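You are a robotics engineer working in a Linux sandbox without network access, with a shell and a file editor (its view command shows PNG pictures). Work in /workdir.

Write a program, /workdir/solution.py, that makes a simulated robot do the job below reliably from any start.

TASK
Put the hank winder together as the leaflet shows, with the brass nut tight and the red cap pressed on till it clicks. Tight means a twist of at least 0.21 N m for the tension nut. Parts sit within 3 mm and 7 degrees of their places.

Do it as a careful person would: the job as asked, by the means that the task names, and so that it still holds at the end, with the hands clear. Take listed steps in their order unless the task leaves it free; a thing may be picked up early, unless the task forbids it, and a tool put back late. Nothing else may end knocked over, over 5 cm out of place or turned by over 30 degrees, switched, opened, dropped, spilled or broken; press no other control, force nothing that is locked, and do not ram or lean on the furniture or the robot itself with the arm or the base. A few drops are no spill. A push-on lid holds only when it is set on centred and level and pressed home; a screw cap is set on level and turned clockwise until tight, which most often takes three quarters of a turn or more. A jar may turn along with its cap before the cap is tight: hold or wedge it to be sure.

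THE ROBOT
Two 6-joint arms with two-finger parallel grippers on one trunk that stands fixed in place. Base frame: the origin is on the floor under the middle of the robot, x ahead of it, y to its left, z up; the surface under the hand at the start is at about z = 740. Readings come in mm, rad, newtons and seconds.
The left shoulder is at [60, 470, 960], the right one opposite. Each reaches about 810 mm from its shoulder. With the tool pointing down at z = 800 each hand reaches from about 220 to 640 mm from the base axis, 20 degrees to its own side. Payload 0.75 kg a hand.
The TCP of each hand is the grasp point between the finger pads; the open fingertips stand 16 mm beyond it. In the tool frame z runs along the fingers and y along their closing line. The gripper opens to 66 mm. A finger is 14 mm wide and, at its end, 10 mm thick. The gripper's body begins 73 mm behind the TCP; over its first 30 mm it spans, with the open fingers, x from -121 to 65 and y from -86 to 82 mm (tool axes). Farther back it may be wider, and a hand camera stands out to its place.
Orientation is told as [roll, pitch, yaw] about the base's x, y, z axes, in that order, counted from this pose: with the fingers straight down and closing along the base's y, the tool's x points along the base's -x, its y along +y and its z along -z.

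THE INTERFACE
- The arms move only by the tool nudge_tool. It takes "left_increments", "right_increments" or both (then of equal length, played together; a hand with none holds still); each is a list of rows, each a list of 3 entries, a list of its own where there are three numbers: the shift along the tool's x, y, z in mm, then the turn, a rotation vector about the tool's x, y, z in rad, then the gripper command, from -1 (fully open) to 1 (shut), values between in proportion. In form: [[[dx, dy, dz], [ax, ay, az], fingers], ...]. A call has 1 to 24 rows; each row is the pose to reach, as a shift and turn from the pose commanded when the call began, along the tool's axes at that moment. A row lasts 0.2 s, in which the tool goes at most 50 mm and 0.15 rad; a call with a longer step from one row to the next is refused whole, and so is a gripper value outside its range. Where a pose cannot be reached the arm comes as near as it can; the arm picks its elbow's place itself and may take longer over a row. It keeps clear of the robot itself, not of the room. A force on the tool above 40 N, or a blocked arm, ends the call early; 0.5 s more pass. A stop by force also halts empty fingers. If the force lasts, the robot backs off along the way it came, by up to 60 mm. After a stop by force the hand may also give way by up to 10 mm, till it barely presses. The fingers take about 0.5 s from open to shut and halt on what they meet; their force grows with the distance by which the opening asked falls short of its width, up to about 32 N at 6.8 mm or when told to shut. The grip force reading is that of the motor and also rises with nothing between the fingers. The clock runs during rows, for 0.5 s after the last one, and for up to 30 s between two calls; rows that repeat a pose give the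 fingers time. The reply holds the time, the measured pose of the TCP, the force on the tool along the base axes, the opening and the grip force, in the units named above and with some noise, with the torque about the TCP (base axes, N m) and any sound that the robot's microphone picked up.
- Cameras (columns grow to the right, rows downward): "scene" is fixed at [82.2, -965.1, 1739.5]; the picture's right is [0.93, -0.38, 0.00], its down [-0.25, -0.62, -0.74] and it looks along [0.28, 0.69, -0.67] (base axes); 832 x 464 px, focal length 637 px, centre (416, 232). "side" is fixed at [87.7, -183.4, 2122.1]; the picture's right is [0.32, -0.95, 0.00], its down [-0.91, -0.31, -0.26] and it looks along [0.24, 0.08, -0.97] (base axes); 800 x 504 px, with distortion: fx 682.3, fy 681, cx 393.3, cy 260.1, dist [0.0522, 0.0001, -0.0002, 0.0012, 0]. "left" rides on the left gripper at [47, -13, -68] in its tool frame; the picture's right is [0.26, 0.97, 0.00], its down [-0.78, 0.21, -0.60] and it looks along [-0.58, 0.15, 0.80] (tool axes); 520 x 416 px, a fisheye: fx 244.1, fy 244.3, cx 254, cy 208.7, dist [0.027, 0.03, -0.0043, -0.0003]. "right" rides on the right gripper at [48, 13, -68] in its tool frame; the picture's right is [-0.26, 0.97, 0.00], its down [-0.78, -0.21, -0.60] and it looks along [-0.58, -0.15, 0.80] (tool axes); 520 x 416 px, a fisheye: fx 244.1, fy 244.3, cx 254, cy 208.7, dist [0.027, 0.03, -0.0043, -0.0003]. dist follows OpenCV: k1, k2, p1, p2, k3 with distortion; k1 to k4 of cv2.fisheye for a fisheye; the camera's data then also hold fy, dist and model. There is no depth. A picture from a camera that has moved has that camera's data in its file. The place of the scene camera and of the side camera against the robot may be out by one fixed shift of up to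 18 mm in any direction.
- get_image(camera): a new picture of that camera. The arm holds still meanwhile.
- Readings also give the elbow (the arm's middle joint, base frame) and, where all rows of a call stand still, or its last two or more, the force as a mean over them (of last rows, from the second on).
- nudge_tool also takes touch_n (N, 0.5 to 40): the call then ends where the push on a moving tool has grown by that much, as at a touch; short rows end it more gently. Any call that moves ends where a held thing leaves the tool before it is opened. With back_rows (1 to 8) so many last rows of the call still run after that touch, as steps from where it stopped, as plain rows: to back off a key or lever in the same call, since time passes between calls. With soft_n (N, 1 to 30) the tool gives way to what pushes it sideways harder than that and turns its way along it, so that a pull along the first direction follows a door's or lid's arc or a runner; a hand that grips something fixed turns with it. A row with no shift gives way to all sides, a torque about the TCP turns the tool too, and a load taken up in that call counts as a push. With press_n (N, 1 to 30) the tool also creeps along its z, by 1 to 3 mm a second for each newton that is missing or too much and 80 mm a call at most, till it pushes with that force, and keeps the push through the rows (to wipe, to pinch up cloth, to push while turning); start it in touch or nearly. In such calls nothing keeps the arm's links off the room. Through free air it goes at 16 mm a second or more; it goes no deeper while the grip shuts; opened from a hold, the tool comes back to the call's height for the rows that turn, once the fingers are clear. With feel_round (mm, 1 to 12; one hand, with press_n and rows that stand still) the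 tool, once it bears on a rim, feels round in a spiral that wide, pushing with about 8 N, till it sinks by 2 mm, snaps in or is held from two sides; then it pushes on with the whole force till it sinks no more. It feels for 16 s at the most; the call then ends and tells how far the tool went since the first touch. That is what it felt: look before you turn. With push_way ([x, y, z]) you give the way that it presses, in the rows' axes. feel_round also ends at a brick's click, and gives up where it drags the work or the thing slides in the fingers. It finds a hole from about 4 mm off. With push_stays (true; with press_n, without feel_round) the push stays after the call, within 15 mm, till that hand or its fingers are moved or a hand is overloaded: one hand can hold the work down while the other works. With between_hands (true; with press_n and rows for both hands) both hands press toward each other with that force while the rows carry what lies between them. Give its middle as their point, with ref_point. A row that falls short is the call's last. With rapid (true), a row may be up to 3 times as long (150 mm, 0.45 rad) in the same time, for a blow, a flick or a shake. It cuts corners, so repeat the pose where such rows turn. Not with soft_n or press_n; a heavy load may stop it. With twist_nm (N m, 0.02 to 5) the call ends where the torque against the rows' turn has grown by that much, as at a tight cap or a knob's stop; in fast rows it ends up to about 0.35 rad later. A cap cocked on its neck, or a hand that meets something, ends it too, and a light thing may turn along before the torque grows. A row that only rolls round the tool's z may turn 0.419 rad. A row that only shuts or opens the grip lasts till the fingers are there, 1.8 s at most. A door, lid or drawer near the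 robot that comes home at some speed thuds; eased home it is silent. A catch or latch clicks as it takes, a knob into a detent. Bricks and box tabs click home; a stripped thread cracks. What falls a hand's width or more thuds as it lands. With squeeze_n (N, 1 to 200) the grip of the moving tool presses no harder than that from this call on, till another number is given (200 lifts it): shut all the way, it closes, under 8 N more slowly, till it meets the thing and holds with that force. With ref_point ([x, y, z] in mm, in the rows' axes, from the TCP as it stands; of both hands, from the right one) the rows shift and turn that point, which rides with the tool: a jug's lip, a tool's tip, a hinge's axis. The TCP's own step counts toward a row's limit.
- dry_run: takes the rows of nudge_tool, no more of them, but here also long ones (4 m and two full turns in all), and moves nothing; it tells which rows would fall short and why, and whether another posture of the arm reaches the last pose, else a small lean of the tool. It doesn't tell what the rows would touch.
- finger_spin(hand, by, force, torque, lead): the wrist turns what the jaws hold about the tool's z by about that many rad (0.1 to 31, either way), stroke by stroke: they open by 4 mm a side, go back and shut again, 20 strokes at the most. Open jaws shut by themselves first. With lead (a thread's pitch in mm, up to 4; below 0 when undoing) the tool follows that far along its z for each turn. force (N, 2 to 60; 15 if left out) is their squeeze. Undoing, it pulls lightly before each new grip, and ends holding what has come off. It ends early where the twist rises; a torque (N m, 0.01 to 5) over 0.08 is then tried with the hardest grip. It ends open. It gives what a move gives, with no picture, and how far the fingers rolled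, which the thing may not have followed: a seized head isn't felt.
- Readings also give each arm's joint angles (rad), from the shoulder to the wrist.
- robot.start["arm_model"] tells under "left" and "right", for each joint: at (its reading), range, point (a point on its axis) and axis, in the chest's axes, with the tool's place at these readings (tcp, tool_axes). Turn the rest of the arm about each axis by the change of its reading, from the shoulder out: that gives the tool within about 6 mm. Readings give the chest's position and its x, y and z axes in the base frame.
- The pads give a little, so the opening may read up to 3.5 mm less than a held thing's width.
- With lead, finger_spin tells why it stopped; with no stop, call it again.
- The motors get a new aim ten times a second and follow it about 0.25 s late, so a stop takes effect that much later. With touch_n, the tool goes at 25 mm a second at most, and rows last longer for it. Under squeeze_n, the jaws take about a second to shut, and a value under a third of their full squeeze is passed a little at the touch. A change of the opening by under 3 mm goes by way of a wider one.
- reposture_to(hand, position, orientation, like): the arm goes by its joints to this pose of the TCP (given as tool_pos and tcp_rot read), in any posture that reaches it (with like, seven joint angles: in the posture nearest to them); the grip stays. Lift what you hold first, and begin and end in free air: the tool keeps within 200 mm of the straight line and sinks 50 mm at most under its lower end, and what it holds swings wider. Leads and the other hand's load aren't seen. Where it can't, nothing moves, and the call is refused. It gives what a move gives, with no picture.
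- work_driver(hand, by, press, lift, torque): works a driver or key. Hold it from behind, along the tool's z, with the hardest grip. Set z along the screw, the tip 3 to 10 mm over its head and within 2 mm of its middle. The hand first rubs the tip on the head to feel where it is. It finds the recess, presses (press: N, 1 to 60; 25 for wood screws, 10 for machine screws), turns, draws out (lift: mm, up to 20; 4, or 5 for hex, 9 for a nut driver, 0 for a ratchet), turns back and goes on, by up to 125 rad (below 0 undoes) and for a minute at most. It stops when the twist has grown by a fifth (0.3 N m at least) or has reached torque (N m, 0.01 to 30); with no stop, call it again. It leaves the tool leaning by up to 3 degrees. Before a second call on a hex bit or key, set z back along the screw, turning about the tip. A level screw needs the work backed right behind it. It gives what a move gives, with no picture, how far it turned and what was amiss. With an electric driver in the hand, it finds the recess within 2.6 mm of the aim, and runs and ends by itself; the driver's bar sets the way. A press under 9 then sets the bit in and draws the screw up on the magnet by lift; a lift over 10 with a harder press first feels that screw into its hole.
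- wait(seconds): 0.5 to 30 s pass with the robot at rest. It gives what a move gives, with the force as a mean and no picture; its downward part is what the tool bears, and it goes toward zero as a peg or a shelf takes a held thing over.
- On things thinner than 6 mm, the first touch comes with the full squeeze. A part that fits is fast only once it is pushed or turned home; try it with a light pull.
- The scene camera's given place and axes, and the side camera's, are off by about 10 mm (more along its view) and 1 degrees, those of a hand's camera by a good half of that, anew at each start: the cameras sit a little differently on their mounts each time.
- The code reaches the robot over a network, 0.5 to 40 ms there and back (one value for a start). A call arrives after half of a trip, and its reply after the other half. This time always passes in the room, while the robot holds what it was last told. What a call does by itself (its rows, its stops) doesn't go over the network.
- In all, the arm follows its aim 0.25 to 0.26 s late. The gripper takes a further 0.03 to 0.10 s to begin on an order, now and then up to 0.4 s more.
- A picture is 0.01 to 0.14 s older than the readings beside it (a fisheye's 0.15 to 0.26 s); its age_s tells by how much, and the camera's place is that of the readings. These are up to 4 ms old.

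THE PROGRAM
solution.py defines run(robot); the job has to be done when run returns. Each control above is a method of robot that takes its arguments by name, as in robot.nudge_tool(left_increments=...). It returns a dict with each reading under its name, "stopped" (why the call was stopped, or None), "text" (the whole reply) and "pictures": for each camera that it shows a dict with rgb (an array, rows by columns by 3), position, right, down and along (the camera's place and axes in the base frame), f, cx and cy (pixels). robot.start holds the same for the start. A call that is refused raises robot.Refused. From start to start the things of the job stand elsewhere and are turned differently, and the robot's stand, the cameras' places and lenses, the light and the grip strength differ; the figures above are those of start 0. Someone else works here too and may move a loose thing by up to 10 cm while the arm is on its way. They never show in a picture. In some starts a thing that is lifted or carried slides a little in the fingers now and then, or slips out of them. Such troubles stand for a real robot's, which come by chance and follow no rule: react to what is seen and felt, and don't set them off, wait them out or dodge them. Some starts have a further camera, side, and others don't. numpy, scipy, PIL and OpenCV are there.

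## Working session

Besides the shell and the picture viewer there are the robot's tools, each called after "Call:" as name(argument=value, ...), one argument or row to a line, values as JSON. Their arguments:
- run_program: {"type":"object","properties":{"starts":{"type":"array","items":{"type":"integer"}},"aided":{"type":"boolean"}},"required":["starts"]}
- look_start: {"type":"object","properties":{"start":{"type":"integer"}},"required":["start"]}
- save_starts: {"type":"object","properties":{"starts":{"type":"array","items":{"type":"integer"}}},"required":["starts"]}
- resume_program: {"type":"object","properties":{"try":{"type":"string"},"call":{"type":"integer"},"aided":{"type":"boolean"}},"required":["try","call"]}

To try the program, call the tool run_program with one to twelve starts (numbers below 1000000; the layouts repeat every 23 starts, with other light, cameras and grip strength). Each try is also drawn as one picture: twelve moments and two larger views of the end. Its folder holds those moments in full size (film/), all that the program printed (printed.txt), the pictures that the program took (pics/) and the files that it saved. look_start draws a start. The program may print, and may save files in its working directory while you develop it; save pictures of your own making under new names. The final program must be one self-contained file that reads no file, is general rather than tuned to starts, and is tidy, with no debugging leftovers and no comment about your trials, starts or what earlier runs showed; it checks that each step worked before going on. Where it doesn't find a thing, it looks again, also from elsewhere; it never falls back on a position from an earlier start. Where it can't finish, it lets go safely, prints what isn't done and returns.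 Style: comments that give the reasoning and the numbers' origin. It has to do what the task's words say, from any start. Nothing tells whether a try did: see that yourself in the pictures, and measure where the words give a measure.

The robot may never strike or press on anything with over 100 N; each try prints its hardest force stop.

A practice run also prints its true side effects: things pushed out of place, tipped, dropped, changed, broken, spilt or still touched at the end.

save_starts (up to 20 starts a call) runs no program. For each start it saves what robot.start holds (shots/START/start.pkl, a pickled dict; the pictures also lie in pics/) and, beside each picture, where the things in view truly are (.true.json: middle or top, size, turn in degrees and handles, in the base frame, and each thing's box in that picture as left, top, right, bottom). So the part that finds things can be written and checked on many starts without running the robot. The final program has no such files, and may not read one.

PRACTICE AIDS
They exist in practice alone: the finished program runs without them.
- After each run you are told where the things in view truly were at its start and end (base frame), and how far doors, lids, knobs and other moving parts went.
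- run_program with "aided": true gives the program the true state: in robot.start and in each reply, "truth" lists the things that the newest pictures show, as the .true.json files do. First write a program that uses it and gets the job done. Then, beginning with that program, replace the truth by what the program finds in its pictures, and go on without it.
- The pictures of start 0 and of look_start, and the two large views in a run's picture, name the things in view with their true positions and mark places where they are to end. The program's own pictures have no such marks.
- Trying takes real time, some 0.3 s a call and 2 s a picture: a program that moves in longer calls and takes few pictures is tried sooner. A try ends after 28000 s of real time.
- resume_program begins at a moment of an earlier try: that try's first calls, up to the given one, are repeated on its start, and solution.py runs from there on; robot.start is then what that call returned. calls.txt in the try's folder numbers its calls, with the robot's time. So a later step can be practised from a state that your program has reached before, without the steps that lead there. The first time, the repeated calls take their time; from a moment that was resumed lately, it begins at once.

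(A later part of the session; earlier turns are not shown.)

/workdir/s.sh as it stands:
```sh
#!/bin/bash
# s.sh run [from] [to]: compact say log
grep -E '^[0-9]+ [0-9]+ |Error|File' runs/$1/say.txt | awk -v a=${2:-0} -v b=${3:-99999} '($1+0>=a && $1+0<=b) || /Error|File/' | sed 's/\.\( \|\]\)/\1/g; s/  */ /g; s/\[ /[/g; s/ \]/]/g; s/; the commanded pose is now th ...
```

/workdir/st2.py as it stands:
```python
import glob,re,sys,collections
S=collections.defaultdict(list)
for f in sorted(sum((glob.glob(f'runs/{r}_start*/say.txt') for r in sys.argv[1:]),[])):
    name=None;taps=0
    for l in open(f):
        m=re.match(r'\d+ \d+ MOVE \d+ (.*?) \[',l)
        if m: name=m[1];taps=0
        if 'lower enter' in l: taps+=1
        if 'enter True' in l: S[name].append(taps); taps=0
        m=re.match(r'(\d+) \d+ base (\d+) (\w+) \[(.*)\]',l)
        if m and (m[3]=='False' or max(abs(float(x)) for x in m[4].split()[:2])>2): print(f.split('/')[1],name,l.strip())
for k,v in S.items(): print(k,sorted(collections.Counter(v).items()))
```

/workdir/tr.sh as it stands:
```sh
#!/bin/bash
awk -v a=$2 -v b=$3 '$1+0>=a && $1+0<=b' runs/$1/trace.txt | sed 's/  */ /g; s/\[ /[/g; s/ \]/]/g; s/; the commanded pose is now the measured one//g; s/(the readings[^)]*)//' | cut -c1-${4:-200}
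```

Call:
run_program(
  starts=[44,54,49,45,56,55,48,60,51,50,46,58],
  aided=true,
)

```text
start 44: the program ran to its end; ended at 1503 s after 859 calls; force stops 0; side effects: none; picture: runs/023_start44/film.png
truly, at the start (base frame, mm): cork drag washer middle [399.0, -28.0, 755.0], turned -90.0 degrees; feed spool middle [359.0, 280.0, 766.0], turned -62.0 degrees; tension cone middle [433.0, 271.0, 755.0], turned 172.0 degrees; line guide middle [560.0, -30.0, 782.0], turned -90.0 degrees; arm bush middle [396.0, 68.0, 763.0], turned -173.0 degrees; winding arm middle [637.0, 51.0, 748.0], turned -96.0 degrees; hank peg middle [381.0, -73.0, 782.0], turned -175.0 degrees; hank peg middle [379.0, -117.0, 773.0], turned 92.0 degrees; tension nut middle [321.0, 169.0, 753.0], turned -91.0 degrees; spindle cap middle [307.0, -158.0, 749.0], turned 32.0 degrees; winder base middle [460.0, -265.0, 787.0], turned -90.0 degrees; winder parts board middle [470.0, 95.0, 752.0], turned -90.0 degrees
truly, at the end (base frame, mm): cork drag washer middle [461.0, -149.0, 760.0], turned -92.0 degrees; feed spool middle [460.0, -150.0, 786.0], turned -77.0 degrees; tension cone middle [460.0, -150.0, 814.0], turned 29.0 degrees; line guide middle [460.0, -213.0, 787.0], turned -90.0 degrees; arm bush middle [459.0, -330.0, 768.0], turned -171.0 degrees; winding arm middle [460.0, -330.0, 790.0], turned 90.0 degrees; hank peg middle [460.0, -395.0, 816.0], turned 135.0 degrees; hank peg middle [459.0, -265.0, 816.0], turned 75.0 degrees; tension nut middle [460.0, -150.0, 831.0], turned -148.0 degrees; spindle cap middle [460.0, -330.0, 808.0], turned 3.0 degrees; yellow beaded hook middle [377.0, -558.0, 756.0], turned -82.0 degrees; blue beaded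 hook middle [462.0, -576.0, 756.0], turned -96.0 degrees; yellow rig braid middle [390.0, -663.0, 750.0]; winder base middle [460.0, -265.0, 787.0], turned -90.0 degrees; blue rig braid middle [470.0, -678.0, 750.0]; rig parts board middle [470.0, -675.0, 747.0], turned -90.0 degrees
The winder is put together.
pics 105 cpu 47 mem 313 fitted 10

start 54: the program ran to its end; ended at 1177 s after 702 calls; force stops 0; side effects: none; picture: runs/023_start54/film.png
truly, at the start (base frame, mm): cork drag washer middle [614.0, -80.0, 754.0], turned 45.0 degrees; feed spool middle [657.0, 98.0, 760.0], turned -153.0 degrees; tension cone middle [341.0, 18.0, 757.0], turned -18.0 degrees; line guide middle [560.0, -130.0, 782.0], turned -90.0 degrees; arm bush middle [437.0, -108.0, 763.0], turned 148.0 degrees; winding arm middle [431.0, 80.0, 762.0], turned 101.0 degrees; hank peg middle [336.0, 142.0, 782.0], turned -171.0 degrees; hank peg middle [473.0, -35.0, 782.0], turned -96.0 degrees; tension nut middle [320.0, -75.0, 753.0], turned 8.0 degrees; spindle cap middle [308.0, -32.0, 751.0], turned 92.0 degrees; winder parts board middle [470.0, -5.0, 752.0], turned -90.0 degrees; winder base middle [460.0, -365.0, 787.0], turned -90.0 degrees
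truly, at the end (base frame, mm): cork drag washer middle [462.0, -248.0, 760.0], turned -97.0 degrees; feed spool middle [462.0, -248.0, 786.0], turned 151.0 degrees; tension cone middle [462.0, -248.0, 814.0], turned -23.0 degrees; line guide middle [461.0, -311.0, 787.0], turned -90.0 degrees; arm bush middle [460.0, -428.0, 768.0], turned 112.0 degrees; winding arm middle [460.0, -428.0, 790.0], turned 90.0 degrees; hank peg middle [461.0, -493.0, 816.0], turned 127.0 degrees; hank peg middle [460.0, -364.0, 816.0], turned -135.0 degrees; tension nut middle [461.0, -248.0, 831.0], turned 54.0 degrees; spindle cap middle [460.0, -428.0, 808.0], turned -139.0 degrees; yellow beaded hook middle [377.0, -658.0, 756.0], turned -82.0 degrees; winder base middle [461.0, -363.0, 787.0], turned -90.0 degrees; blue beaded hook middle [463.0, -675.0, 756.0], turned -96.0 degrees; yellow rig braid middle [391.0, -763.0, 750.0]; red beaded hook middle [559.0, -662.0, 756.0], turned -76.0 degrees
The winder is put together.
pics 80 cpu 35 mem 293 fitted 10

start 49: the program ran to its end; ended at 1333 s after 828 calls; force stops 0; side effects: none; picture: runs/023_start49/film.png
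truly, at the start (base frame, mm): cork drag washer middle [310.0, -3.0, 746.0], turned -175.0 degrees; feed spool middle [470.0, 101.0, 769.0], turned 119.0 degrees; tension cone middle [614.0, 55.0, 757.0], turned -54.0 degrees; line guide middle [566.0, 23.0, 782.0], turned -90.0 degrees; arm bush middle [306.0, 162.0, 753.0], turned 88.0 degrees; winding arm middle [453.0, 243.0, 764.0], turned -105.0 degrees; hank peg middle [300.0, 121.0, 773.0], turned -96.0 degrees; hank peg middle [609.0, -52.0, 773.0], turned 92.0 degrees; tension nut middle [522.0, 179.0, 758.0], turned 119.0 degrees; spindle cap middle [345.0, 67.0, 758.0], turned 73.0 degrees; winder parts board middle [476.0, 148.0, 752.0], turned -90.0 degrees; winder base middle [460.0, -215.0, 787.0], turned -90.0 degrees
truly, at the end (base frame, mm): cork drag washer middle [460.0, -99.0, 760.0], turned 169.0 degrees; feed spool middle [460.0, -100.0, 786.0], turned 16.0 degrees; tension cone middle [459.0, -100.0, 814.0], turned -47.0 degrees; line guide middle [460.0, -163.0, 787.0], turned -91.0 degrees; arm bush middle [460.0, -280.0, 768.0], turned 145.0 degrees; winding arm middle [460.0, -280.0, 790.0], turned 91.0 degrees; hank peg middle [461.0, -345.0, 816.0], turned -164.0 degrees; hank peg middle [459.0, -215.0, 816.0], turned -14.0 degrees; tension nut middle [460.0, -100.0, 831.0], turned 58.0 degrees; spindle cap middle [460.0, -280.0, 808.0], turned 31.0 degrees; yellow beaded hook middle [377.0, -508.0, 756.0], turned -82.0 degrees; blue beaded hook middle [462.0, -526.0, 756.0], turned -96.0 degrees; yellow rig braid middle [390.0, -613.0, 750.0]; yellow lead weight middle [396.0, -697.0, 757.0], turned -104.0 degrees; blue rig braid middle [470.0, -628.0, 750.0]; rig parts board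 middle [470.0, -625.0, 747.0], turned -90.0 degrees
The winder is put together.
pics 86 cpu 38 mem 302 fitted 10

start 45: the program ran to its end; ended at 1383 s after 820 calls; force stops 0; side effects: none; picture: runs/023_start45/film.png
truly, at the start (base frame, mm): cork drag washer middle [320.0, -76.0, 752.0], turned 1.0 degrees; feed spool middle [601.0, 228.0, 766.0], turned -165.0 degrees; tension cone middle [390.0, 191.0, 757.0], turned -20.0 degrees; line guide middle [560.0, -80.0, 782.0], turned -90.0 degrees; arm bush middle [307.0, 185.0, 753.0], turned 80.0 degrees; winding arm middle [460.0, 85.0, 765.0], turned -90.0 degrees; hank peg middle [644.0, 108.0, 749.0], turned -80.0 degrees; hank peg middle [638.0, -29.0, 773.0], turned -46.0 degrees; tension nut middle [433.0, -33.0, 758.0], turned 33.0 degrees; spindle cap middle [618.0, -161.0, 749.0], turned 31.0 degrees; winder parts board middle [470.0, 45.0, 752.0], turned -90.0 degrees; winder base middle [460.0, -315.0, 787.0], turned -90.0 degrees
truly, at the end (base frame, mm): cork drag washer middle [459.0, -200.0, 760.0], turned 39.0 degrees; feed spool middle [459.0, -200.0, 786.0], turned -44.0 degrees; tension cone middle [459.0, -200.0, 814.0], turned 125.0 degrees; line guide middle [459.0, -263.0, 787.0], turned -90.0 degrees; arm bush middle [459.0, -380.0, 768.0], turned -27.0 degrees; winding arm middle [460.0, -380.0, 790.0], turned -90.0 degrees; hank peg middle [460.0, -315.0, 816.0], turned -50.0 degrees; hank peg middle [460.0, -445.0, 816.0], turned 162.0 degrees; tension nut middle [459.0, -200.0, 831.0], turned -17.0 degrees; spindle cap middle [460.0, -380.0, 808.0], turned -12.0 degrees; yellow beaded hook middle [377.0, -608.0, 756.0], turned -82.0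 degrees; blue beaded hook middle [462.0, -626.0, 756.0], turned -96.0 degrees; winder base middle [459.0, -315.0, 787.0], turned -90.0 degrees; yellow rig braid middle [390.0, -713.0, 750.0]; red beaded hook middle [559.0, -612.0, 756.0], turned -76.0 degrees; blue rig braid middle [470.0, -728.0, 750.0]
The winder is put together.
pics 91 cpu 43 mem 295 fitted 10

start 56: the program ran to its end; ended at 1201 s after 736 calls; force stops 0; side effects: none; picture: runs/023_start56/film.png
truly, at the start (base frame, mm): cork drag washer middle [368.0, 143.0, 755.0], turned -90.0 degrees; feed spool middle [554.0, 113.0, 768.0], turned 104.0 degrees; tension cone middle [504.0, 20.0, 757.0], turned -20.0 degrees; line guide middle [492.0, -92.0, 782.0], turned -91.0 degrees; arm bush middle [388.0, 65.0, 763.0], turned 154.0 degrees; winding arm middle [555.0, -139.0, 754.0], turned -83.0 degrees; hank peg middle [453.0, 42.0, 782.0], turned -35.0 degrees; hank peg middle [306.0, -32.0, 782.0], turned -142.0 degrees; tension nut middle [361.0, 7.0, 758.0], turned 141.0 degrees; spindle cap middle [565.0, 238.0, 749.0], turned -117.0 degrees; winder parts board middle [405.0, 35.0, 752.0], turned -91.0 degrees; winder base middle [410.0, -315.0, 787.0], turned -90.0 degrees; winder leaflet middle [730.0, -43.0, 873.0], turned -81.0 degrees
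truly, at the end (base frame, mm): cork drag washer middle [409.0, -200.0, 760.0], turned 164.0 degrees; feed spool middle [409.0, -199.0, 786.0], turned -10.0 degrees; tension cone middle [409.0, -200.0, 814.0], turned -91.0 degrees; line guide middle [410.0, -263.0, 787.0], turned -90.0 degrees; arm bush middle [410.0, -380.0, 768.0], turned 62.0 degrees; winding arm middle [410.0, -380.0, 790.0], turned -89.0 degrees; hank peg middle [410.0, -445.0, 816.0], turned -104.0 degrees; hank peg middle [409.0, -315.0, 816.0], turned -164.0 degrees; tension nut middle [409.0, -200.0, 831.0], turned 85.0 degrees; spindle cap middle [410.0, -380.0, 808.0], turned 172.0 degrees; yellow beaded hook middle [327.0, -608.0, 756.0], turned -82.0 degrees; blue beaded hook middle [412.0, -626.0, 756.0], turned -96.0 degrees; winder base middle [410.0, -315.0, 787.0], turned -90.0 degrees; yellow rig braid middle [340.0, -713.0, 750.0]; red beaded hook middle [509.0, -612.0, 756.0], turned -76.0 degrees; blue rig braid middle [420.0, -728.0, 750.0]
The winder is put together.
pics 87 cpu 35 mem 305 fitted 10

start 55: the program ran to its end; ended at 1754 s after 1054 calls; force stops 1, the hardest at 40 N; side effects: none; picture: runs/023_start55/film.png
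truly, at the start (base frame, mm): cork drag washer middle [314.0, 118.0, 751.0], turned 62.0 degrees; feed spool middle [422.0, 364.0, 769.0], turned 101.0 degrees; tension cone middle [694.0, 241.0, 748.0], turned 111.0 degrees; line guide middle [560.0, 70.0, 782.0], turned -90.0 degrees; arm bush middle [517.0, 125.0, 763.0], turned -161.0 degrees; winding arm middle [431.0, 186.0, 762.0], turned 95.0 degrees; hank peg middle [506.0, 380.0, 773.0], turned -113.0 degrees; hank peg middle [592.0, 112.0, 782.0], turned 6.0 degrees; tension nut middle [305.0, 203.0, 755.0], turned 97.0 degrees; spindle cap middle [586.0, 386.0, 751.0], turned 176.0 degrees; winder parts board middle [470.0, 195.0, 752.0], turned -90.0 degrees; winder base middle [460.0, -165.0, 787.0], turned -90.0 degrees
truly, at the end (base frame, mm): cork drag washer middle [460.0, -50.0, 760.0], turned 11.0 degrees; feed spool middle [460.0, -51.0, 786.0], turned -58.0 degrees; tension cone middle [459.0, -50.0, 814.0], turned -61.0 degrees; line guide middle [460.0, -113.0, 787.0], turned -90.0 degrees; arm bush middle [459.0, -230.0, 768.0], turned 147.0 degrees; winding arm middle [460.0, -229.0, 790.0], turned -91.0 degrees; hank peg middle [461.0, -164.0, 816.0], turned 171.0 degrees; hank peg middle [459.0, -294.0, 816.0], turned -47.0 degrees; tension nut middle [460.0, -50.0, 831.0], turned -89.0 degrees; spindle cap middle [460.0, -230.0, 808.0], turned 14.0 degrees; yellow beaded hook middle [377.0, -458.0, 756.0], turned -82.0 degrees; yellow rig braid middle [390.0, -563.0, 750.0]; blue beaded hook middle [462.0, -476.0, 756.0], turned -96.0 degrees; yellow lead weight middle [396.0, -647.0, 757.0], turned -104.0 degrees; blue rig braid middle [470.0, -578.0, 750.0]; rig parts board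 middle [470.0, -575.0, 747.0], turned -90.0 degrees
The winder is put together.
pics 100 cpu 48 mem 302 fitted 10

start 48: the program ran to its end; ended at 1231 s after 751 calls; force stops 0; side effects: none; picture: runs/023_start48/film.png
truly, at the start (base frame, mm): cork drag washer middle [344.0, -1.0, 754.0], turned -108.0 degrees; feed spool middle [572.0, 161.0, 769.0], turned 95.0 degrees; tension cone middle [611.0, -104.0, 748.0], turned 69.0 degrees; line guide middle [576.0, -24.0, 782.0], turned -92.0 degrees; arm bush middle [358.0, 130.0, 763.0], turned -2.0 degrees; winding arm middle [480.0, 143.0, 765.0], turned -92.0 degrees; hank peg middle [531.0, 49.0, 782.0], turned -140.0 degrees; hank peg middle [390.0, 286.0, 773.0], turned 73.0 degrees; tension nut middle [418.0, 55.0, 758.0], turned -78.0 degrees; spindle cap middle [497.0, -48.0, 758.0], turned -54.0 degrees; winder parts board middle [489.0, 103.0, 752.0], turned -92.0 degrees; winder base middle [460.0, -265.0, 787.0], turned -90.0 degrees
truly, at the end (base frame, mm): cork drag washer middle [457.0, -150.0, 760.0], turned -73.0 degrees; feed spool middle [458.0, -150.0, 786.0], turned -122.0 degrees; tension cone middle [458.0, -151.0, 814.0], turned 169.0 degrees; line guide middle [458.0, -213.0, 787.0], turned -89.0 degrees; arm bush middle [459.0, -330.0, 768.0], turned -54.0 degrees; winding arm middle [459.0, -330.0, 790.0], turned -91.0 degrees; hank peg middle [460.0, -265.0, 816.0], turned -166.0 degrees; hank peg middle [458.0, -395.0, 816.0], turned -26.0 degrees; tension nut middle [457.0, -150.0, 831.0], turned -99.0 degrees; spindle cap middle [459.0, -330.0, 808.0], turned -45.0 degrees; yellow beaded hook middle [377.0, -558.0, 756.0], turned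 -82.0 degrees; blue beaded hook middle [462.0, -576.0, 756.0], turned -96.0 degrees; yellow rig braid middle [390.0, -663.0, 750.0]; winder base middle [458.0, -265.0, 787.0], turned -89.0 degrees; blue rig braid middle [470.0, -678.0, 750.0]; rig parts board middle [470.0, -675.0, 747.0], turned -90.0 degrees
The winder is put together.
pics 85 cpu 40 mem 331 fitted 10

start 60: the program ran to its end; ended at 1649 s after 983 calls; force stops 0; side effects: none; picture: runs/023_start60/film.png
truly, at the start (base frame, mm): cork drag washer middle [470.0, 165.0, 755.0], turned -33.0 degrees; feed spool middle [338.0, 352.0, 769.0], turned -98.0 degrees; tension cone middle [607.0, 146.0, 757.0], turned -96.0 degrees; line guide middle [560.0, 70.0, 782.0], turned -90.0 degrees; arm bush middle [303.0, 241.0, 754.0], turned -131.0 degrees; winding arm middle [551.0, 313.0, 764.0], turned -20.0 degrees; hank peg middle [373.0, 234.0, 782.0], turned -60.0 degrees; hank peg middle [625.0, 214.0, 773.0], turned 25.0 degrees; tension nut middle [322.0, 3.0, 749.0], turned -32.0 degrees; spindle cap middle [291.0, 143.0, 749.0], turned -103.0 degrees; winder parts board middle [470.0, 195.0, 752.0], turned -90.0 degrees; winder base middle [460.0, -165.0, 787.0], turned -90.0 degrees
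truly, at the end (base frame, mm): cork drag washer middle [457.0, -50.0, 760.0], turned -93.0 degrees; feed spool middle [457.0, -51.0, 786.0], turned -40.0 degrees; tension cone middle [457.0, -51.0, 814.0], turned -110.0 degrees; line guide middle [458.0, -113.0, 787.0], turned -89.0 degrees; arm bush middle [459.0, -230.0, 768.0], turned 157.0 degrees; winding arm middle [459.0, -231.0, 790.0], turned -89.0 degrees; hank peg middle [460.0, -296.0, 816.0], turned -120.0 degrees; hank peg middle [457.0, -166.0, 816.0], turned -87.0 degrees; tension nut middle [457.0, -50.0, 831.0], turned -57.0 degrees; spindle cap middle [459.0, -230.0, 808.0], turned 80.0 degrees; yellow beaded hook middle [377.0, -458.0, 756.0], turned -82.0 degrees; yellow rig braid middle [390.0, -563.0, 750.0]; blue beaded hook middle [462.0, -476.0, 756.0], turned -96.0 degrees; yellow lead weight middle [396.0, -647.0, 757.0], turned -104.0 degrees; blue rig braid middle [470.0, -578.0, 750.0]; rig parts board middle [470.0, -575.0, 747.0], turned -90.0 degrees
The winder is put together.
pics 106 cpu 60 mem 299 fitted 10

start 51: the program ran to its end; ended at 1253 s after 761 calls; force stops 0; side effects: none; picture: runs/023_start51/film.png
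truly, at the start (base frame, mm): cork drag washer middle [307.0, 87.0, 746.0], turned 119.0 degrees; feed spool middle [530.0, -12.0, 769.0], turned 110.0 degrees; tension cone middle [411.0, 199.0, 748.0], turned 39.0 degrees; line guide middle [560.0, -130.0, 782.0], turned -90.0 degrees; arm bush middle [299.0, -119.0, 753.0], turned -84.0 degrees; winding arm middle [460.0, 35.0, 765.0], turned -90.0 degrees; hank peg middle [352.0, -72.0, 782.0], turned 6.0 degrees; hank peg middle [620.0, 86.0, 773.0], turned 80.0 degrees; tension nut middle [480.0, -97.0, 758.0], turned -139.0 degrees; spindle cap middle [405.0, -196.0, 751.0], turned -179.0 degrees; winder parts board middle [470.0, -5.0, 752.0], turned -90.0 degrees; winder base middle [460.0, -365.0, 787.0], turned -90.0 degrees
truly, at the end (base frame, mm): cork drag washer middle [457.0, -250.0, 760.0], turned 73.0 degrees; feed spool middle [456.0, -250.0, 786.0], turned -14.0 degrees; tension cone middle [456.0, -250.0, 814.0], turned -132.0 degrees; line guide middle [458.0, -313.0, 787.0], turned -89.0 degrees; arm bush middle [459.0, -430.0, 768.0], turned 26.0 degrees; winding arm middle [459.0, -430.0, 790.0], turned -88.0 degrees; hank peg middle [461.0, -495.0, 816.0], turned -43.0 degrees; hank peg middle [457.0, -365.0, 816.0], turned -15.0 degrees; tension nut middle [456.0, -250.0, 831.0], turned -173.0 degrees; spindle cap middle [459.0, -430.0, 808.0], turned 90.0 degrees; winder base middle [458.0, -365.0, 787.0], turned -89.0 degrees; yellow beaded hook middle [377.0, -658.0, 756.0], turned -82.0 degrees; blue beaded hook middle [462.0, -676.0, 756.0], turned -96.0 degrees; yellow rig braid middle [390.0, -763.0, 750.0]; red beaded hook middle [559.0, -662.0, 756.0], turned -76.0 degrees
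The winder is put together.
pics 86 cpu 40 mem 295 fitted 10

start 50: the program ran to its end; ended at 1326 s after 836 calls; force stops 0; side effects: none; picture: runs/023_start50/film.png
truly, at the start (base frame, mm): cork drag washer middle [375.0, -25.0, 755.0], turned -90.0 degrees; feed spool middle [569.0, 174.0, 769.0], turned 165.0 degrees; tension cone middle [490.0, 29.0, 757.0], turned -160.0 degrees; line guide middle [560.0, -30.0, 782.0], turned -90.0 degrees; arm bush middle [377.0, -104.0, 753.0], turned 17.0 degrees; winding arm middle [621.0, -74.0, 756.0], turned 176.0 degrees; hank peg middle [637.0, 115.0, 773.0], turned -70.0 degrees; hank peg middle [546.0, -126.0, 773.0], turned -165.0 degrees; tension nut middle [317.0, 285.0, 749.0], turned -24.0 degrees; spindle cap middle [519.0, 85.0, 758.0], turned 87.0 degrees; winder parts board middle [470.0, 95.0, 752.0], turned -90.0 degrees; winder base middle [460.0, -265.0, 787.0], turned -90.0 degrees
truly, at the end (base frame, mm): cork drag washer middle [460.0, -149.0, 760.0], turned -120.0 degrees; feed spool middle [460.0, -150.0, 786.0], turned -90.0 degrees; tension cone middle [460.0, -150.0, 814.0], turned 76.0 degrees; line guide middle [460.0, -213.0, 787.0], turned -90.0 degrees; arm bush middle [459.0, -330.0, 768.0], turned 121.0 degrees; winding arm middle [460.0, -330.0, 790.0], turned 90.0 degrees; hank peg middle [460.0, -395.0, 816.0], turned -165.0 degrees; hank peg middle [460.0, -265.0, 816.0], turned 45.0 degrees; tension nut middle [460.0, -150.0, 831.0], turned -99.0 degrees; spindle cap middle [460.0, -330.0, 808.0], turned 21.0 degrees; yellow beaded hook middle [377.0, -558.0, 756.0], turned -82.0 degrees; blue beaded hook middle [463.0, -575.0,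 756.0], turned -96.0 degrees; yellow rig braid middle [391.0, -663.0, 750.0]; winder base middle [460.0, -265.0, 787.0], turned -90.0 degrees; blue rig braid middle [471.0, -678.0, 750.0]; rig parts board middle [470.0, -675.0, 747.0], turned -90.0 degrees
The winder is put together.
pics 95 cpu 41 mem 301 fitted 10

start 46: the program ran to its end; ended at 1295 s after 818 calls; force stops 9, the hardest at 40 N; side effects: none; picture: runs/023_start46/film.png
truly, at the start (base frame, mm): cork drag washer middle [405.0, 86.0, 755.0], turned 110.0 degrees; feed spool middle [649.0, -45.0, 760.0], turned -63.0 degrees; tension cone middle [308.0, -43.0, 748.0], turned 107.0 degrees; line guide middle [560.0, -130.0, 782.0], turned -90.0 degrees; arm bush middle [451.0, 192.0, 754.0], turned -41.0 degrees; winding arm middle [580.0, 98.0, 760.0], turned 11.0 degrees; hank peg middle [310.0, 182.0, 773.0], turned -110.0 degrees; hank peg middle [574.0, -226.0, 773.0], turned 65.0 degrees; tension nut middle [511.0, 20.0, 758.0], turned 85.0 degrees; spindle cap middle [299.0, 77.0, 749.0], turned -137.0 degrees; yellow beaded hook middle [377.0, -658.0, 756.0], turned -82.0 degrees; yellow rig braid middle [390.0, -763.0, 750.0]; blue beaded hook middle [462.0, -676.0, 756.0], turned -96.0 degrees; yellow lead weight middle [396.0, -847.0, 757.0], turned -104.0 degrees; blue rig braid middle [470.0, -778.0, 750.0]; rig parts board middle [470.0, -775.0, 747.0], turned -90.0 degrees
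truly, at the end (base frame, mm): cork drag washer middle [460.0, -250.0, 760.0], turned 36.0 degrees; feed spool middle [460.0, -250.0, 786.0], turned -73.0 degrees; tension cone middle [460.0, -251.0, 814.0], turned 102.0 degrees; line guide middle [459.0, -313.0, 787.0], turned -90.0 degrees; arm bush middle [460.0, -429.0, 768.0], turned -117.0 degrees; winding arm middle [460.0, -430.0, 790.0], turned -91.0 degrees; hank peg middle [458.0, -495.0, 816.0], turned -177.0 degrees; hank peg middle [461.0, -364.0, 816.0], turned 44.0 degrees; tension nut middle [460.0, -250.0, 831.0], turned 0.0 degrees; spindle cap middle [460.0, -430.0, 808.0], turned -152.0 degrees; winder base middle [460.0, -365.0, 787.0], turned -90.0 degrees; yellow beaded hook middle [377.0, -658.0, 756.0], turned -82.0 degrees; blue beaded hook middle [462.0, -676.0, 756.0], turned -96.0 degrees; yellow rig braid middle [390.0, -763.0, 750.0]; red beaded hook middle [559.0, -662.0, 756.0], turned -76.0 degrees
The winder is put together.
pics 83 cpu 39 mem 296 fitted 10

start 58: the program ran to its end; ended at 1180 s after 744 calls; force stops 0; side effects: none; picture: runs/023_start58/film.png
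truly, at the start (base frame, mm): cork drag washer middle [423.0, -17.0, 755.0], turned -105.0 degrees; feed spool middle [615.0, 253.0, 769.0], turned -25.0 degrees; tension cone middle [559.0, -121.0, 748.0], turned 15.0 degrees; line guide middle [585.0, -28.0, 782.0], turned -87.0 degrees; arm bush middle [585.0, 79.0, 763.0], turned -153.0 degrees; winding arm middle [303.0, -27.0, 748.0], turned -91.0 degrees; hank peg middle [387.0, 241.0, 782.0], turned -166.0 degrees; hank peg middle [497.0, -11.0, 782.0], turned -79.0 degrees; tension nut middle [415.0, 80.0, 758.0], turned 103.0 degrees; spindle cap middle [311.0, 227.0, 749.0], turned -61.0 degrees; winder base middle [460.0, -265.0, 787.0], turned -90.0 degrees; winder parts board middle [490.0, 93.0, 752.0], turned -87.0 degrees; winder leaflet middle [806.0, -178.0, 873.0], turned -84.0 degrees
truly, at the end (base frame, mm): cork drag washer middle [460.0, -150.0, 760.0], turned 99.0 degrees; feed spool middle [460.0, -150.0, 786.0], turned 80.0 degrees; tension cone middle [460.0, -150.0, 814.0], turned -87.0 degrees; line guide middle [460.0, -213.0, 787.0], turned -89.0 degrees; arm bush middle [460.0, -330.0, 768.0], turned 157.0 degrees; winding arm middle [460.0, -330.0, 790.0], turned -91.0 degrees; hank peg middle [461.0, -265.0, 816.0], turned 164.0 degrees; hank peg middle [459.0, -395.0, 816.0], turned -162.0 degrees; tension nut middle [460.0, -150.0, 831.0], turned 42.0 degrees; spindle cap middle [460.0, -330.0, 808.0], turned -147.0 degrees; yellow beaded hook middle [377.0, -558.0, 756.0], turned -82.0 degrees; blue beaded hook middle [462.0, -576.0, 756.0], turned -96.0 degrees; yellow rig braid middle [390.0, -663.0, 750.0]; winder base middle [460.0, -265.0, 787.0], turned -90.0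 degrees; blue rig braid middle [470.0, -678.0, 750.0]; rig parts board middle [470.0, -675.0, 747.0], turned -90.0 degrees
The winder is put together.
pics 84 cpu 36 mem 294 fitted 10
```

```bash
cd /workdir; cp -r src bak/src_023; python st2.py 023; for r in runs/023_*; do echo "== $r"; grep -E 'PRINT|DRAG|UNSEEN|NOT SEEN|DOUBT|NONE|FINGERTIPS|STRAIGHT|heard: (pop|thud)|on winder' $r/say.txt | grep -v -E 'PRINT (pics|The winder is)' | cut -c1-130; done
```

```text
cork washer [(1, 10), (2, 1), (4, 1)]
spool [(1, 11), (2, 1)]
cone [(1, 9), (2, 3)]
nut [(1, 12)]
line guide [(1, 12)]
bush [(1, 12)]
winding arm [(1, 10), (2, 2)]
red cap [(1, 11), (4, 1)]
peg [(1, 21), (2, 2), (3, 1)]
== runs/023_start44
598 1090 DRAG True
622 1146 DRAG True
796 1408 ! r heard: pop
831 1451 FINGERTIPS True
850 1484 STRAIGHTENED
== runs/023_start45
463 802 PRINT The bush: something lies on the spot where it was to be set down.
666 1122 PRINT The peg: the fingers are held up.
== runs/023_start46
173 353 PRINT The spool: the way is blocked.
699 1122 ! r heard: pop
738 1170 FINGERTIPS True
== runs/023_start48
== runs/023_start49
== runs/023_start50
657 1060 PRINT The red cap: not where it was: red cap.
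828 1309 STRAIGHTENED
== runs/023_start51
753 1235 STRAIGHTENED
== runs/023_start54
163 330 PRINT The spool: the fingers are held up.
== runs/023_start55
255 449 PRINT The cone: not where it was: cone.
760 1278 PRINT The winding arm: the fingers closed to 30.3 mm, not to its 28 mm.
== runs/023_start56
514 878 PRINT The winding arm: not where it was: winding arm.
728 1184 STRAIGHTENED
== runs/023_start58
== runs/023_start60
255 467 PRINT The cone: not where it was: cone.
```

```bash
cd /workdir; ./s.sh 023_start44 585 665 150 | grep -v lower; echo; ./s.sh 023_start44 780 800 150; echo; ./s.sh 023_start46 140 200 130; echo; ./s.sh 023_start46 680 700 130
```

```text
598 1090 DRAG True
605 1103 search 78 ['winding arm [635.9 184.8 748.5] tilt 0']
622 1146 DRAG True
629 1158 search 81 ['winding arm [654.9 165 748.3] tilt 0']
633 1167 MOVE 81 winding arm [655 165 748.4] tilt 0 l lean -35 z 11 cost 8.8 relay tilt 0
639 1174 miss [-0.6 0.2 -1]
641 1178 took w 28.0
646 1194 inhand 82 [-1.9 -0.4 -0.5] tilt -0.4 
662 1222 MOVE 84 winding arm [407.9 6.3 757.1] tilt 0 r lean -10 z 7 cost 0.5 final

783 1390 miss [0.5 0.8 1.3]
785 1393 took w 19.3
789 1401 inhand 96 [0.8 -0.1 1] tilt 0.7 
789 1401 arm 0.1 [-0.1 -0.5 0]
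796 1408 ! r heard: pop
796 1408 lower enter 2.5 from [0.3 -0.2 14.7] to [1.5 1.2 5.7] F 10
796 1408 enter False calls 7 fr [1.1 1.1 1 1.2 1.1 1.3]
800 1412 inhand 97 [0.2 0.3 0.1] tilt 0.1 
800 1412 arm 1.4 [0.4 -0.5 0]

140 304 lower insert 12 from [0 0 64.9] to [0.2 0.1 1.3] F 5
143 307 lower insert 3 from [0.3 -0.1 5.3] to [0 0.1 0.7] F 6
145 308 inhand 24 [-0.3 -0.4 0.7] tilt -1.5 err [0.3 -0.6 -0.3]
145 308 held 24 [0.3 -0.6 -0.3] 
150 314 SEEN cork washer 25 
154 322 MOVE 26 spool [650.9 -47.1 760.7] tilt 0 r lean -45 z 35 cost 5.8 relay tilt 0
159 329 miss [0.1 1.2 -0.2]
161 333 took w 55.0
162 336 ! r 15 : the force on the tool passed its limit at 40 N 
163 338 ! r 5 : the force on the tool passed its limit at 40 N 
164 339 ! r 3 : the force on the tool passed its limit at 40 N 
166 342 ! r 3 : the force on the tool passed its limit at 40 N 
167 343 ! r 6 : the force on the tool passed its limit at 40 N 
168 345 ! r 6 : the force on the tool passed its limit at 40 N 
170 348 ! r 3 : the force on the tool passed its limit at 40 N 
171 349 ! r 4 : the force on the tool passed its limit at 40 N 
172 351 ! r 8 : the force on the tool passed its limit at 40 N 
173 353 PRINT The spool: the way is blocked.
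178 367 inhand 27 [-0.8 0.3 -0.7] tilt 0.2 
183 372 lower set_down 2.5 from [0.6 0.5 9.7] to [0.2 -0 1.9] F 3
192 389 plates [471.9 -5.9 -0 460.8 -366 -0]
195 395 MOVE 30 spool [419.7 -118.2 769.6] tilt 0 r lean -0 z 20 cost 0.0 final

685 1107 lower enter 2.5 from [-0.3 -0.6 13.8] to [1 0.1 10.5] F 5
685 1107 enter False calls 9 fr [0.8 1.2 0.9 1.8 0.9 0.8]
689 1112 inhand 70 [0.4 -0 -0.4] tilt -0.3 
689 1112 arm -0.1 [0 -0.2 -0.1]
699 1122 ! r heard: pop
700 1124 lower enter 2.5 from [0.8 -0.4 12.6] to [1.2 0.2 5.5] F 9
700 1124 enter False calls 11 fr [0.7 1.1 0.8 1.7 0.7 0.6]
```

```bash
cd /workdir; ./s.sh 023_start45 440 490 150; echo; ./s.sh 023_start45 650 700 150; echo;  ./s.sh 023_start54 150 185 130; echo; ./s.sh 023_start55 740 790 140
```

```text
441 764 search 51 ['bush [310.5 180.9 752.4] tilt 90']
441 764 MOVE 50 bush [310.5 180.9 752.4] tilt 90 l lean 45 z 13 cost 4.7 relay tilt 8
451 779 miss [-0.4 0.6 -1.4]
453 783 took w 24.3
458 796 inhand 51 [-2.6 1 0.5] tilt -0.5 
462 801 lower set_down 2.5 from [0.5 -1.7 9.2] to [1 -1.7 7.2] F 3
463 802 PRINT The bush: something lies on the spot where it was to be set down.
466 805 inhand 52 [-0.4 0.3 0.9] tilt -0.3 
471 811 lower set_down 2.5 from [-0.1 0.2 9.4] to [-1 2.8 -2.2] F 6
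481 830 plates [473.2 39.9 -0 458 -320.7 -0]
484 837 MOVE 55 bush [393 -36.4 763.1] tilt 0 r lean -0 z 13 cost 0.0 final
490 845 miss [0 0.2 -0.2]

650 1089 lower set_down 2.5 from [-2 0.2 11.9] to [0.6 0.2 1.6] F 5
660 1114 MOVE 73 peg [339 6.7 757.9] tilt 90 l lean 45 z 23 cost 3.8 relay tilt 0
666 1122 PRINT The peg: the fingers are held up.
671 1135 plates [473.2 39.8 -0 458.2 -321.3 -0]
676 1150 MOVE 75 peg [338.8 6.6 758.6] tilt 89 l lean 50 z 40 cost 5.0 relay tilt 0
684 1160 miss [0.5 1 -0.6]
686 1163 took w 14.4
691 1179 inhand 76 [0.6 1 0.5] tilt -1.5 
697 1186 lower set_down 2.5 from [0.5 2.1 12.2] to [-0.2 0.5 1.8] F 6

150 304 SEEN cork washer 25 
155 318 MOVE 26 spool [650 101.1 760.7] tilt 0 l lean -35 z 20 cost 3.1 relay tilt 0
163 330 PRINT The spool: the fingers are held up.
168 342 plates [462.5 -2.4 0 455.3 -362.3 0]
173 358 MOVE 28 spool [650.2 101.1 760.5] tilt 0 l lean 35 z 20 cost 3.4 relay tilt 0
181 369 miss [-1.5 1 -0.6]
183 372 took w 54.3

740 1244 inhand 65 [0.2 0.1 -0.2] tilt -0.2 err [0.2 0.2 -0.6]
740 1244 held 65 [0.2 0.2 -0.6] 
745 1251 SEEN bush 66 
749 1263 MOVE 67 winding arm [428.9 182 762.3] tilt 22 l lean -5 z 7 cost 3.3 relay tilt 0
757 1273 miss [0.5 -0.2 0.8]
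760 1278 PRINT The winding arm: the fingers closed to 30.3 mm, not to its 28 mm.
764 1288 plates [468.3 190.8 -0 456.3 -168.5 -0]
773 1306 search 71 ['winding arm [429.2 182.1 763] tilt 23']
778 1323 MOVE 71 winding arm [429.1 182.1 762.7] tilt 23 l lean -15 z 11 cost 3.9 relay tilt 0
783 1330 miss [-0.9 1.5 -0.3]
785 1333 took w 28.0
790 1349 inhand 72 [1.8 1 0.5] tilt -0.0 
```

```bash
cd /workdir; ./tr.sh 023_start46 159 174 150; echo; ./tr.sh 023_start45 659 666 130; echo; ./tr.sh 023_start54 155 163 130; echo; ./tr.sh 023_start45 459 463 130
```

```text
159 329.2 r 2 [645.9 -54.4 780.5] F [5.6 5.1 2.1] w 66.0 q [0.68 1.19 0.71 -0.47 0.55 0.75] 
160 330.8 r 3 {'squeeze_n': 200} [646. -54.6 780.2] F [-18. -15.4 5.8] w 55.0 q [0.68 1.19 0.7 -0.47 0.56 0.75] 
161 333.0 r 8 [644.4 -56.9 799.5] F [21.5 20.5 -11.2] w 55.0 q [0.68 1.14 0.72 -0.44 0.59 0.71] 
162 336.4 r 24 [640.6 -58.1 937.3] F [8.5 6.1 3.] w 55.0 q [0.68 0.99 0.55 -0.27 0.91 0.47] stopped in row 15 (right hand): the force on the tool pass
163 337.9 r 24 [635.4 -61. 931.7] F [10. 7.6 1.6] w 55.0 q [0.67 0.98 0.56 -0.25 0.94 0.4] stopped in row 5 (right hand): the force on the tool passed
164 339.0 r 24 [631.8 -63.7 930.3] F [12.2 9.1 3.8] w 55.0 q [0.67 0.97 0.58 -0.23 0.95 0.37] stopped in row 3 (right hand): the force on the tool pas
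165 340.8 r 6 [628.7 -64.2 959.4] F [-5.6 -3.9 -9.9] w 55.0 q [0.67 0.95 0.53 -0.22 1.02 0.35] 
166 341.8 r 24 [627.1 -64.3 956.7] F [0.7 0.6 0.7] w 55.0 q [0.67 0.94 0.56 -0.22 0.99 0.35] stopped in row 3 (right hand): the force on the tool pass
167 343.4 r 24 [622.4 -70.2 953.9] F [-9.5 -7.9 -2.2] w 55.0 q [0.66 0.93 0.57 -0.18 1.03 0.26] stopped in row 6 (right hand): the force on the tool p
168 345.1 r 24 [615.6 -70.6 947.2] F [-5.4 -4.2 -0.9] w 55.0 q [0.66 0.92 0.59 -0.15 1.05 0.18] stopped in row 6 (right hand): the force on the tool p
169 346.9 r 6 [614. -71.3 977.4] F [13.2 11.8 -5.2] w 55.0 q [0.66 0.91 0.52 -0.15 1.11 0.17] 
170 347.9 r 24 [612.3 -71.5 972.3] F [18.8 14.7 6.] w 55.0 q [0.66 0.9 0.56 -0.15 1.1 0.16] stopped in row 3 (right hand): the force on the tool passe
171 349.2 r 24 [610.4 -73.3 977.6] F [3.1 2.8 1.9] w 55.0 q [0.66 0.89 0.56 -0.14 1.11 0.14] stopped in row 4 (right hand): the force on the tool pass
172 351.2 r 24 [598.8 -79.2 959.] F [-13. -10.7 -4.7] w 55.0 q [0.65 0.88 0.61 -0.09 1.14 0.] stopped in row 8 (right hand): the force on the tool pas
173 353.0 r 6 [597.4 -79.8 989.4] F [15.5 11.1 -3.1] w 55.0 q [0.65 0.86 0.55 -0.1 1.2 0.] 
174 358.9 r 24 [500.7 -108.2 901.2] F [5.9 4.1 3.7] w 55.0 q [0.58 0.83 0.82 0.32 1.46 -1.09] 

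659 1113.5 r 0 {'seconds': 0.5} [282.9 -463.8 1036.6] F [0.6 0. -0.5] w 66.1 q [-0.02 -0.47 2.11 0.05 1.47 -0.06] 
661 1115.4 l 6 [344.7 19.8 788.1] F [-1.2 -0.5 2.] w 34.7 q [1.27 1.02 1.03 -0.79 1.42 2.11] 
662 1116.3 l 2 [345. 17.9 786.9] F [-3.1 7.3 3.2] w 34.7 q [1.27 1.02 1.03 -0.79 1.41 2.11] 
663 1118.0 l 6 [346.4 14.8 782.] F [-8. 24.1 5.] w 34.7 q [1.27 1.04 1. -0.79 1.41 2.11] 
664 1119.0 l 2 [346.4 14.7 781.9] F [1.3 -5.5 2.1] w 34.7 q [1.27 1.04 1. -0.79 1.41 2.11] 
665 1119.9 l 2 [346.2 14. 781.2] F [-0.5 1. 3.9] w 34.7 q [1.27 1.04 1. -0.79 1.41 2.11] 
666 1121.8 l 7 [346.6 11.4 810.6] F [7.4 -20.9 -10.1] w 34.7 q [1.27 0.99 1.01 -0.78 1.43 2.08] 

156 319.8 l 5 [648.6 95.4 801.3] F [-10.2 7.4 3.6] w 65.9 q [0.58 1.07 0.81 -0.09 0.62 0.1] 
157 320.8 l 2 [649. 93.1 802.4] F [-5. 4.2 3.5] w 65.9 q [0.58 1.07 0.81 -0.09 0.61 0.11] 
158 322.5 l 6 [647.9 92.7 795.5] F [6.6 -4. 4.4] w 65.9 q [0.58 1.07 0.83 -0.1 0.58 0.12] 
159 324.5 l 7 [649.1 92.3 784.5] F [-25.9 16.9 5.4] w 65.9 q [0.58 1.1 0.81 -0.1 0.57 0.12] 
160 325.4 l 2 [649.4 92.1 784.7] F [-2.6 1. 1.3] w 65.9 q [0.58 1.1 0.81 -0.09 0.56 0.12] 
161 326.4 l 2 [649.4 92.2 784.5] F [-10.1 6.4 3.1] w 65.9 q [0.58 1.1 0.81 -0.09 0.56 0.12] 
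162 327.3 l 2 [649.4 92.2 784.4] F [-10.8 7.2 4.] w 65.9 q [0.58 1.1 0.81 -0.09 0.56 0.12] 
163 329.5 l 8 [650.2 92. 823.] F [-5.3 2.7 -8.9] w 65.9 q [0.58 1.04 0.8 -0.08 0.64 0.11] 

459 797.8 l 6 [396.7 -31.3 787.9] F [-9.1 21.7 5.6] w 24.3 q [1.17 0.98 1.05 -0.76 1.01 -1.53] 
460 798.7 l 2 [396.9 -30.8 787.9] F [-3.7 11.9 4.7] w 24.3 q [1.18 0.98 1.05 -0.77 1.02 -1.51] 
461 799.6 l 2 [396.9 -32.3 786.7] F [1.8 -3.8 3.9] w 24.3 q [1.18 0.98 1.05 -0.77 1.01 -1.51] 
462 800.6 l 2 [397.2 -31.3 785.9] F [2.1 -3.5 3.4] w 24.3 q [1.18 0.98 1.05 -0.77 1. -1.51] 
463 802.5 l 7 [397.2 -29.7 815.6] F [9. -20.2 -9.7] w 24.3 q [1.18 0.92 1.07 -0.76 1.03 -1.53] 
```

```bash
cd /workdir; for r in runs/023_* runs/019_*; do awk -v r=${r#runs/} '/MOVE/{p=($0~/ peg /)} p&&/lower enter/{print r,$0} p&&/lower insert/{print r,$0}' $r/say.txt; done | sed 's/  */ /g; s/_start/_/; s/lower //; s/ from \[[^]]*\]//' | awk '{k=$1; $1="";$2="";$3=""; s[k]=s[k] " |" $0} END{for(k in s) print k,s[k]}' | sed 's/enter 2.5 to/e/g; s/insert 3 to/i/g; s/\[ /[/g; s/ \]/]/g; s/  */ /g; s/ F -\?[0-9]*//g' | sort
```

```text
019_11 | e [0.4 -0.5 0.6] | i [-0.9 -0.3 -0.3] | e [-0.2 -0.5 0.] | i [2.1 -0. 1.4]
019_22 | e [0. -0.2 -0.5] | i [1.4 0.7 0.9] | e [-1.2 -0.3 -1.7] | i [0.1 0.4 -0.9]
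019_24 | e [-1.6 -0.9 -2.8] | i [0.1 0.1 -1.5] | e [-0.6 -0.2 -1.2] | i [0.8 0.3 -0.8]
019_26 | e [-0.2 -0.5 0.1] | i [-0.4 0.1 0.9] | e [1.8 1.1 6.2] | e [2.5 0.7 6.4] | e [1.3 0.7 6.8] | e [0.6 -0.3 -0.2] | i [1. 0.4 0.7]
019_27 | e [0.5 -0.1 -0.] | i [0.6 0.2 0.5] | e [-1.5 -0.3 0.4] | i [1.6 0.6 2.]
019_28 | e [0. 0.8 0.1] | i [0.3 0.4 1.4] | e [-0.7 -0.1 -0.9] | i [1.5 -0.3 0.6]
019_29 | e [0.5 -0.2 0.3] | i [1.7 -0.1 1.4] | e [0.6 0.2 1.1] | i [0.4 0.1 1.]
019_30 | e [0.8 0.7 0.3] | i [0.5 0.4 -0.3] | e [1. 0.3 1.5] | i [0.2 0. 0.8]
019_31 | e [2.2 -0.4 6.1] | e [0.2 0.1 0.2] | i [1.5 0.3 -0.1] | e [-1.8 -0.6 -1.6] | i [-0.1 0.1 0.]
019_33 | e [0.2 0.7 1.5] | i [0.1 -0.3 1.2] | e [0.1 -0.2 -0.2] | i [1.4 -0.2 -0.1]
019_37 | e [0.1 0.3 -2.1] | i [-0.4 -0.5 -1.8] | e [0.3 0.2 -0.3] | i [0.2 0.1 0.9]
023_44 | e [-0. -0.7 -1.7] | i [0.2 0.2 -0.9] | e [1.5 1.2 5.7] | e [0.8 -0.5 0.6] | i [1.5 0.1 1.5]
023_45 | e [1.5 0.7 0.5] | i [-0.3 -0.7 -0.3] | e [0.1 -0.5 0.6] | i [0.3 -0. 0.1]
023_46 | e [1. 0.1 10.5] | e [1.2 0.2 5.5] | e [0.4 0.2 0.8] | i [0.6 -0. 0.6] | e [-1.1 -0.6 -0.1] | i [-1.5 0. -0.8]
023_48 | e [0.4 -0.1 1.2] | i [0.2 0.1 0.2] | e [-0.6 -0.3 -0.6] | i [-0.5 -0.1 0.6]
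023_49 | e [-0.2 0. -0.3] | i [0.2 -0. 0.3] | e [-0.2 -0.1 -1.] | i [-0.9 -0.5 -0.9]
023_50 | e [-0.8 0.6 -1.] | i [-0.3 -0. -0.5] | e [0.8 -0.3 0.1] | i [0.6 -0.4 -0.7]
023_51 | e [0.4 0.6 0.3] | i [1.5 0.5 1.3] | e [1.1 -0.4 -0.9] | i [-0.2 -0.3 -0.4]
023_54 | e [1.1 0.6 2.] | i [-1. -0.7 -0.4] | e [-0.6 -0.8 -0.8] | i [0.6 -0.1 -0.1]
023_55 | e [0.3 0.4 -0.1] | i [0.4 0.4 0.2] | e [0.6 0.5 0.8] | i [0.1 0.2 0.1]
023_56 | e [0.7 0.3 0.3] | i [0.5 -0.3 -0.2] | e [-0.4 -0.5 -0.] | i [-0.4 -0.4 -0.4]
023_58 | e [2. 0.7 5.9] | e [-0.1 -1.1 -0.9] | i [-0.5 -0.8 -1.3] | e [-0.8 0.2 -0.1] | i [0.4 -0.1 -0.6]
023_60 | e [-0.5 0. 0.5] | i [-0.5 -0.7 -0.6] | e [-0.4 -0.4 1.3] | i [-0.6 -0.2 -0.3]
```

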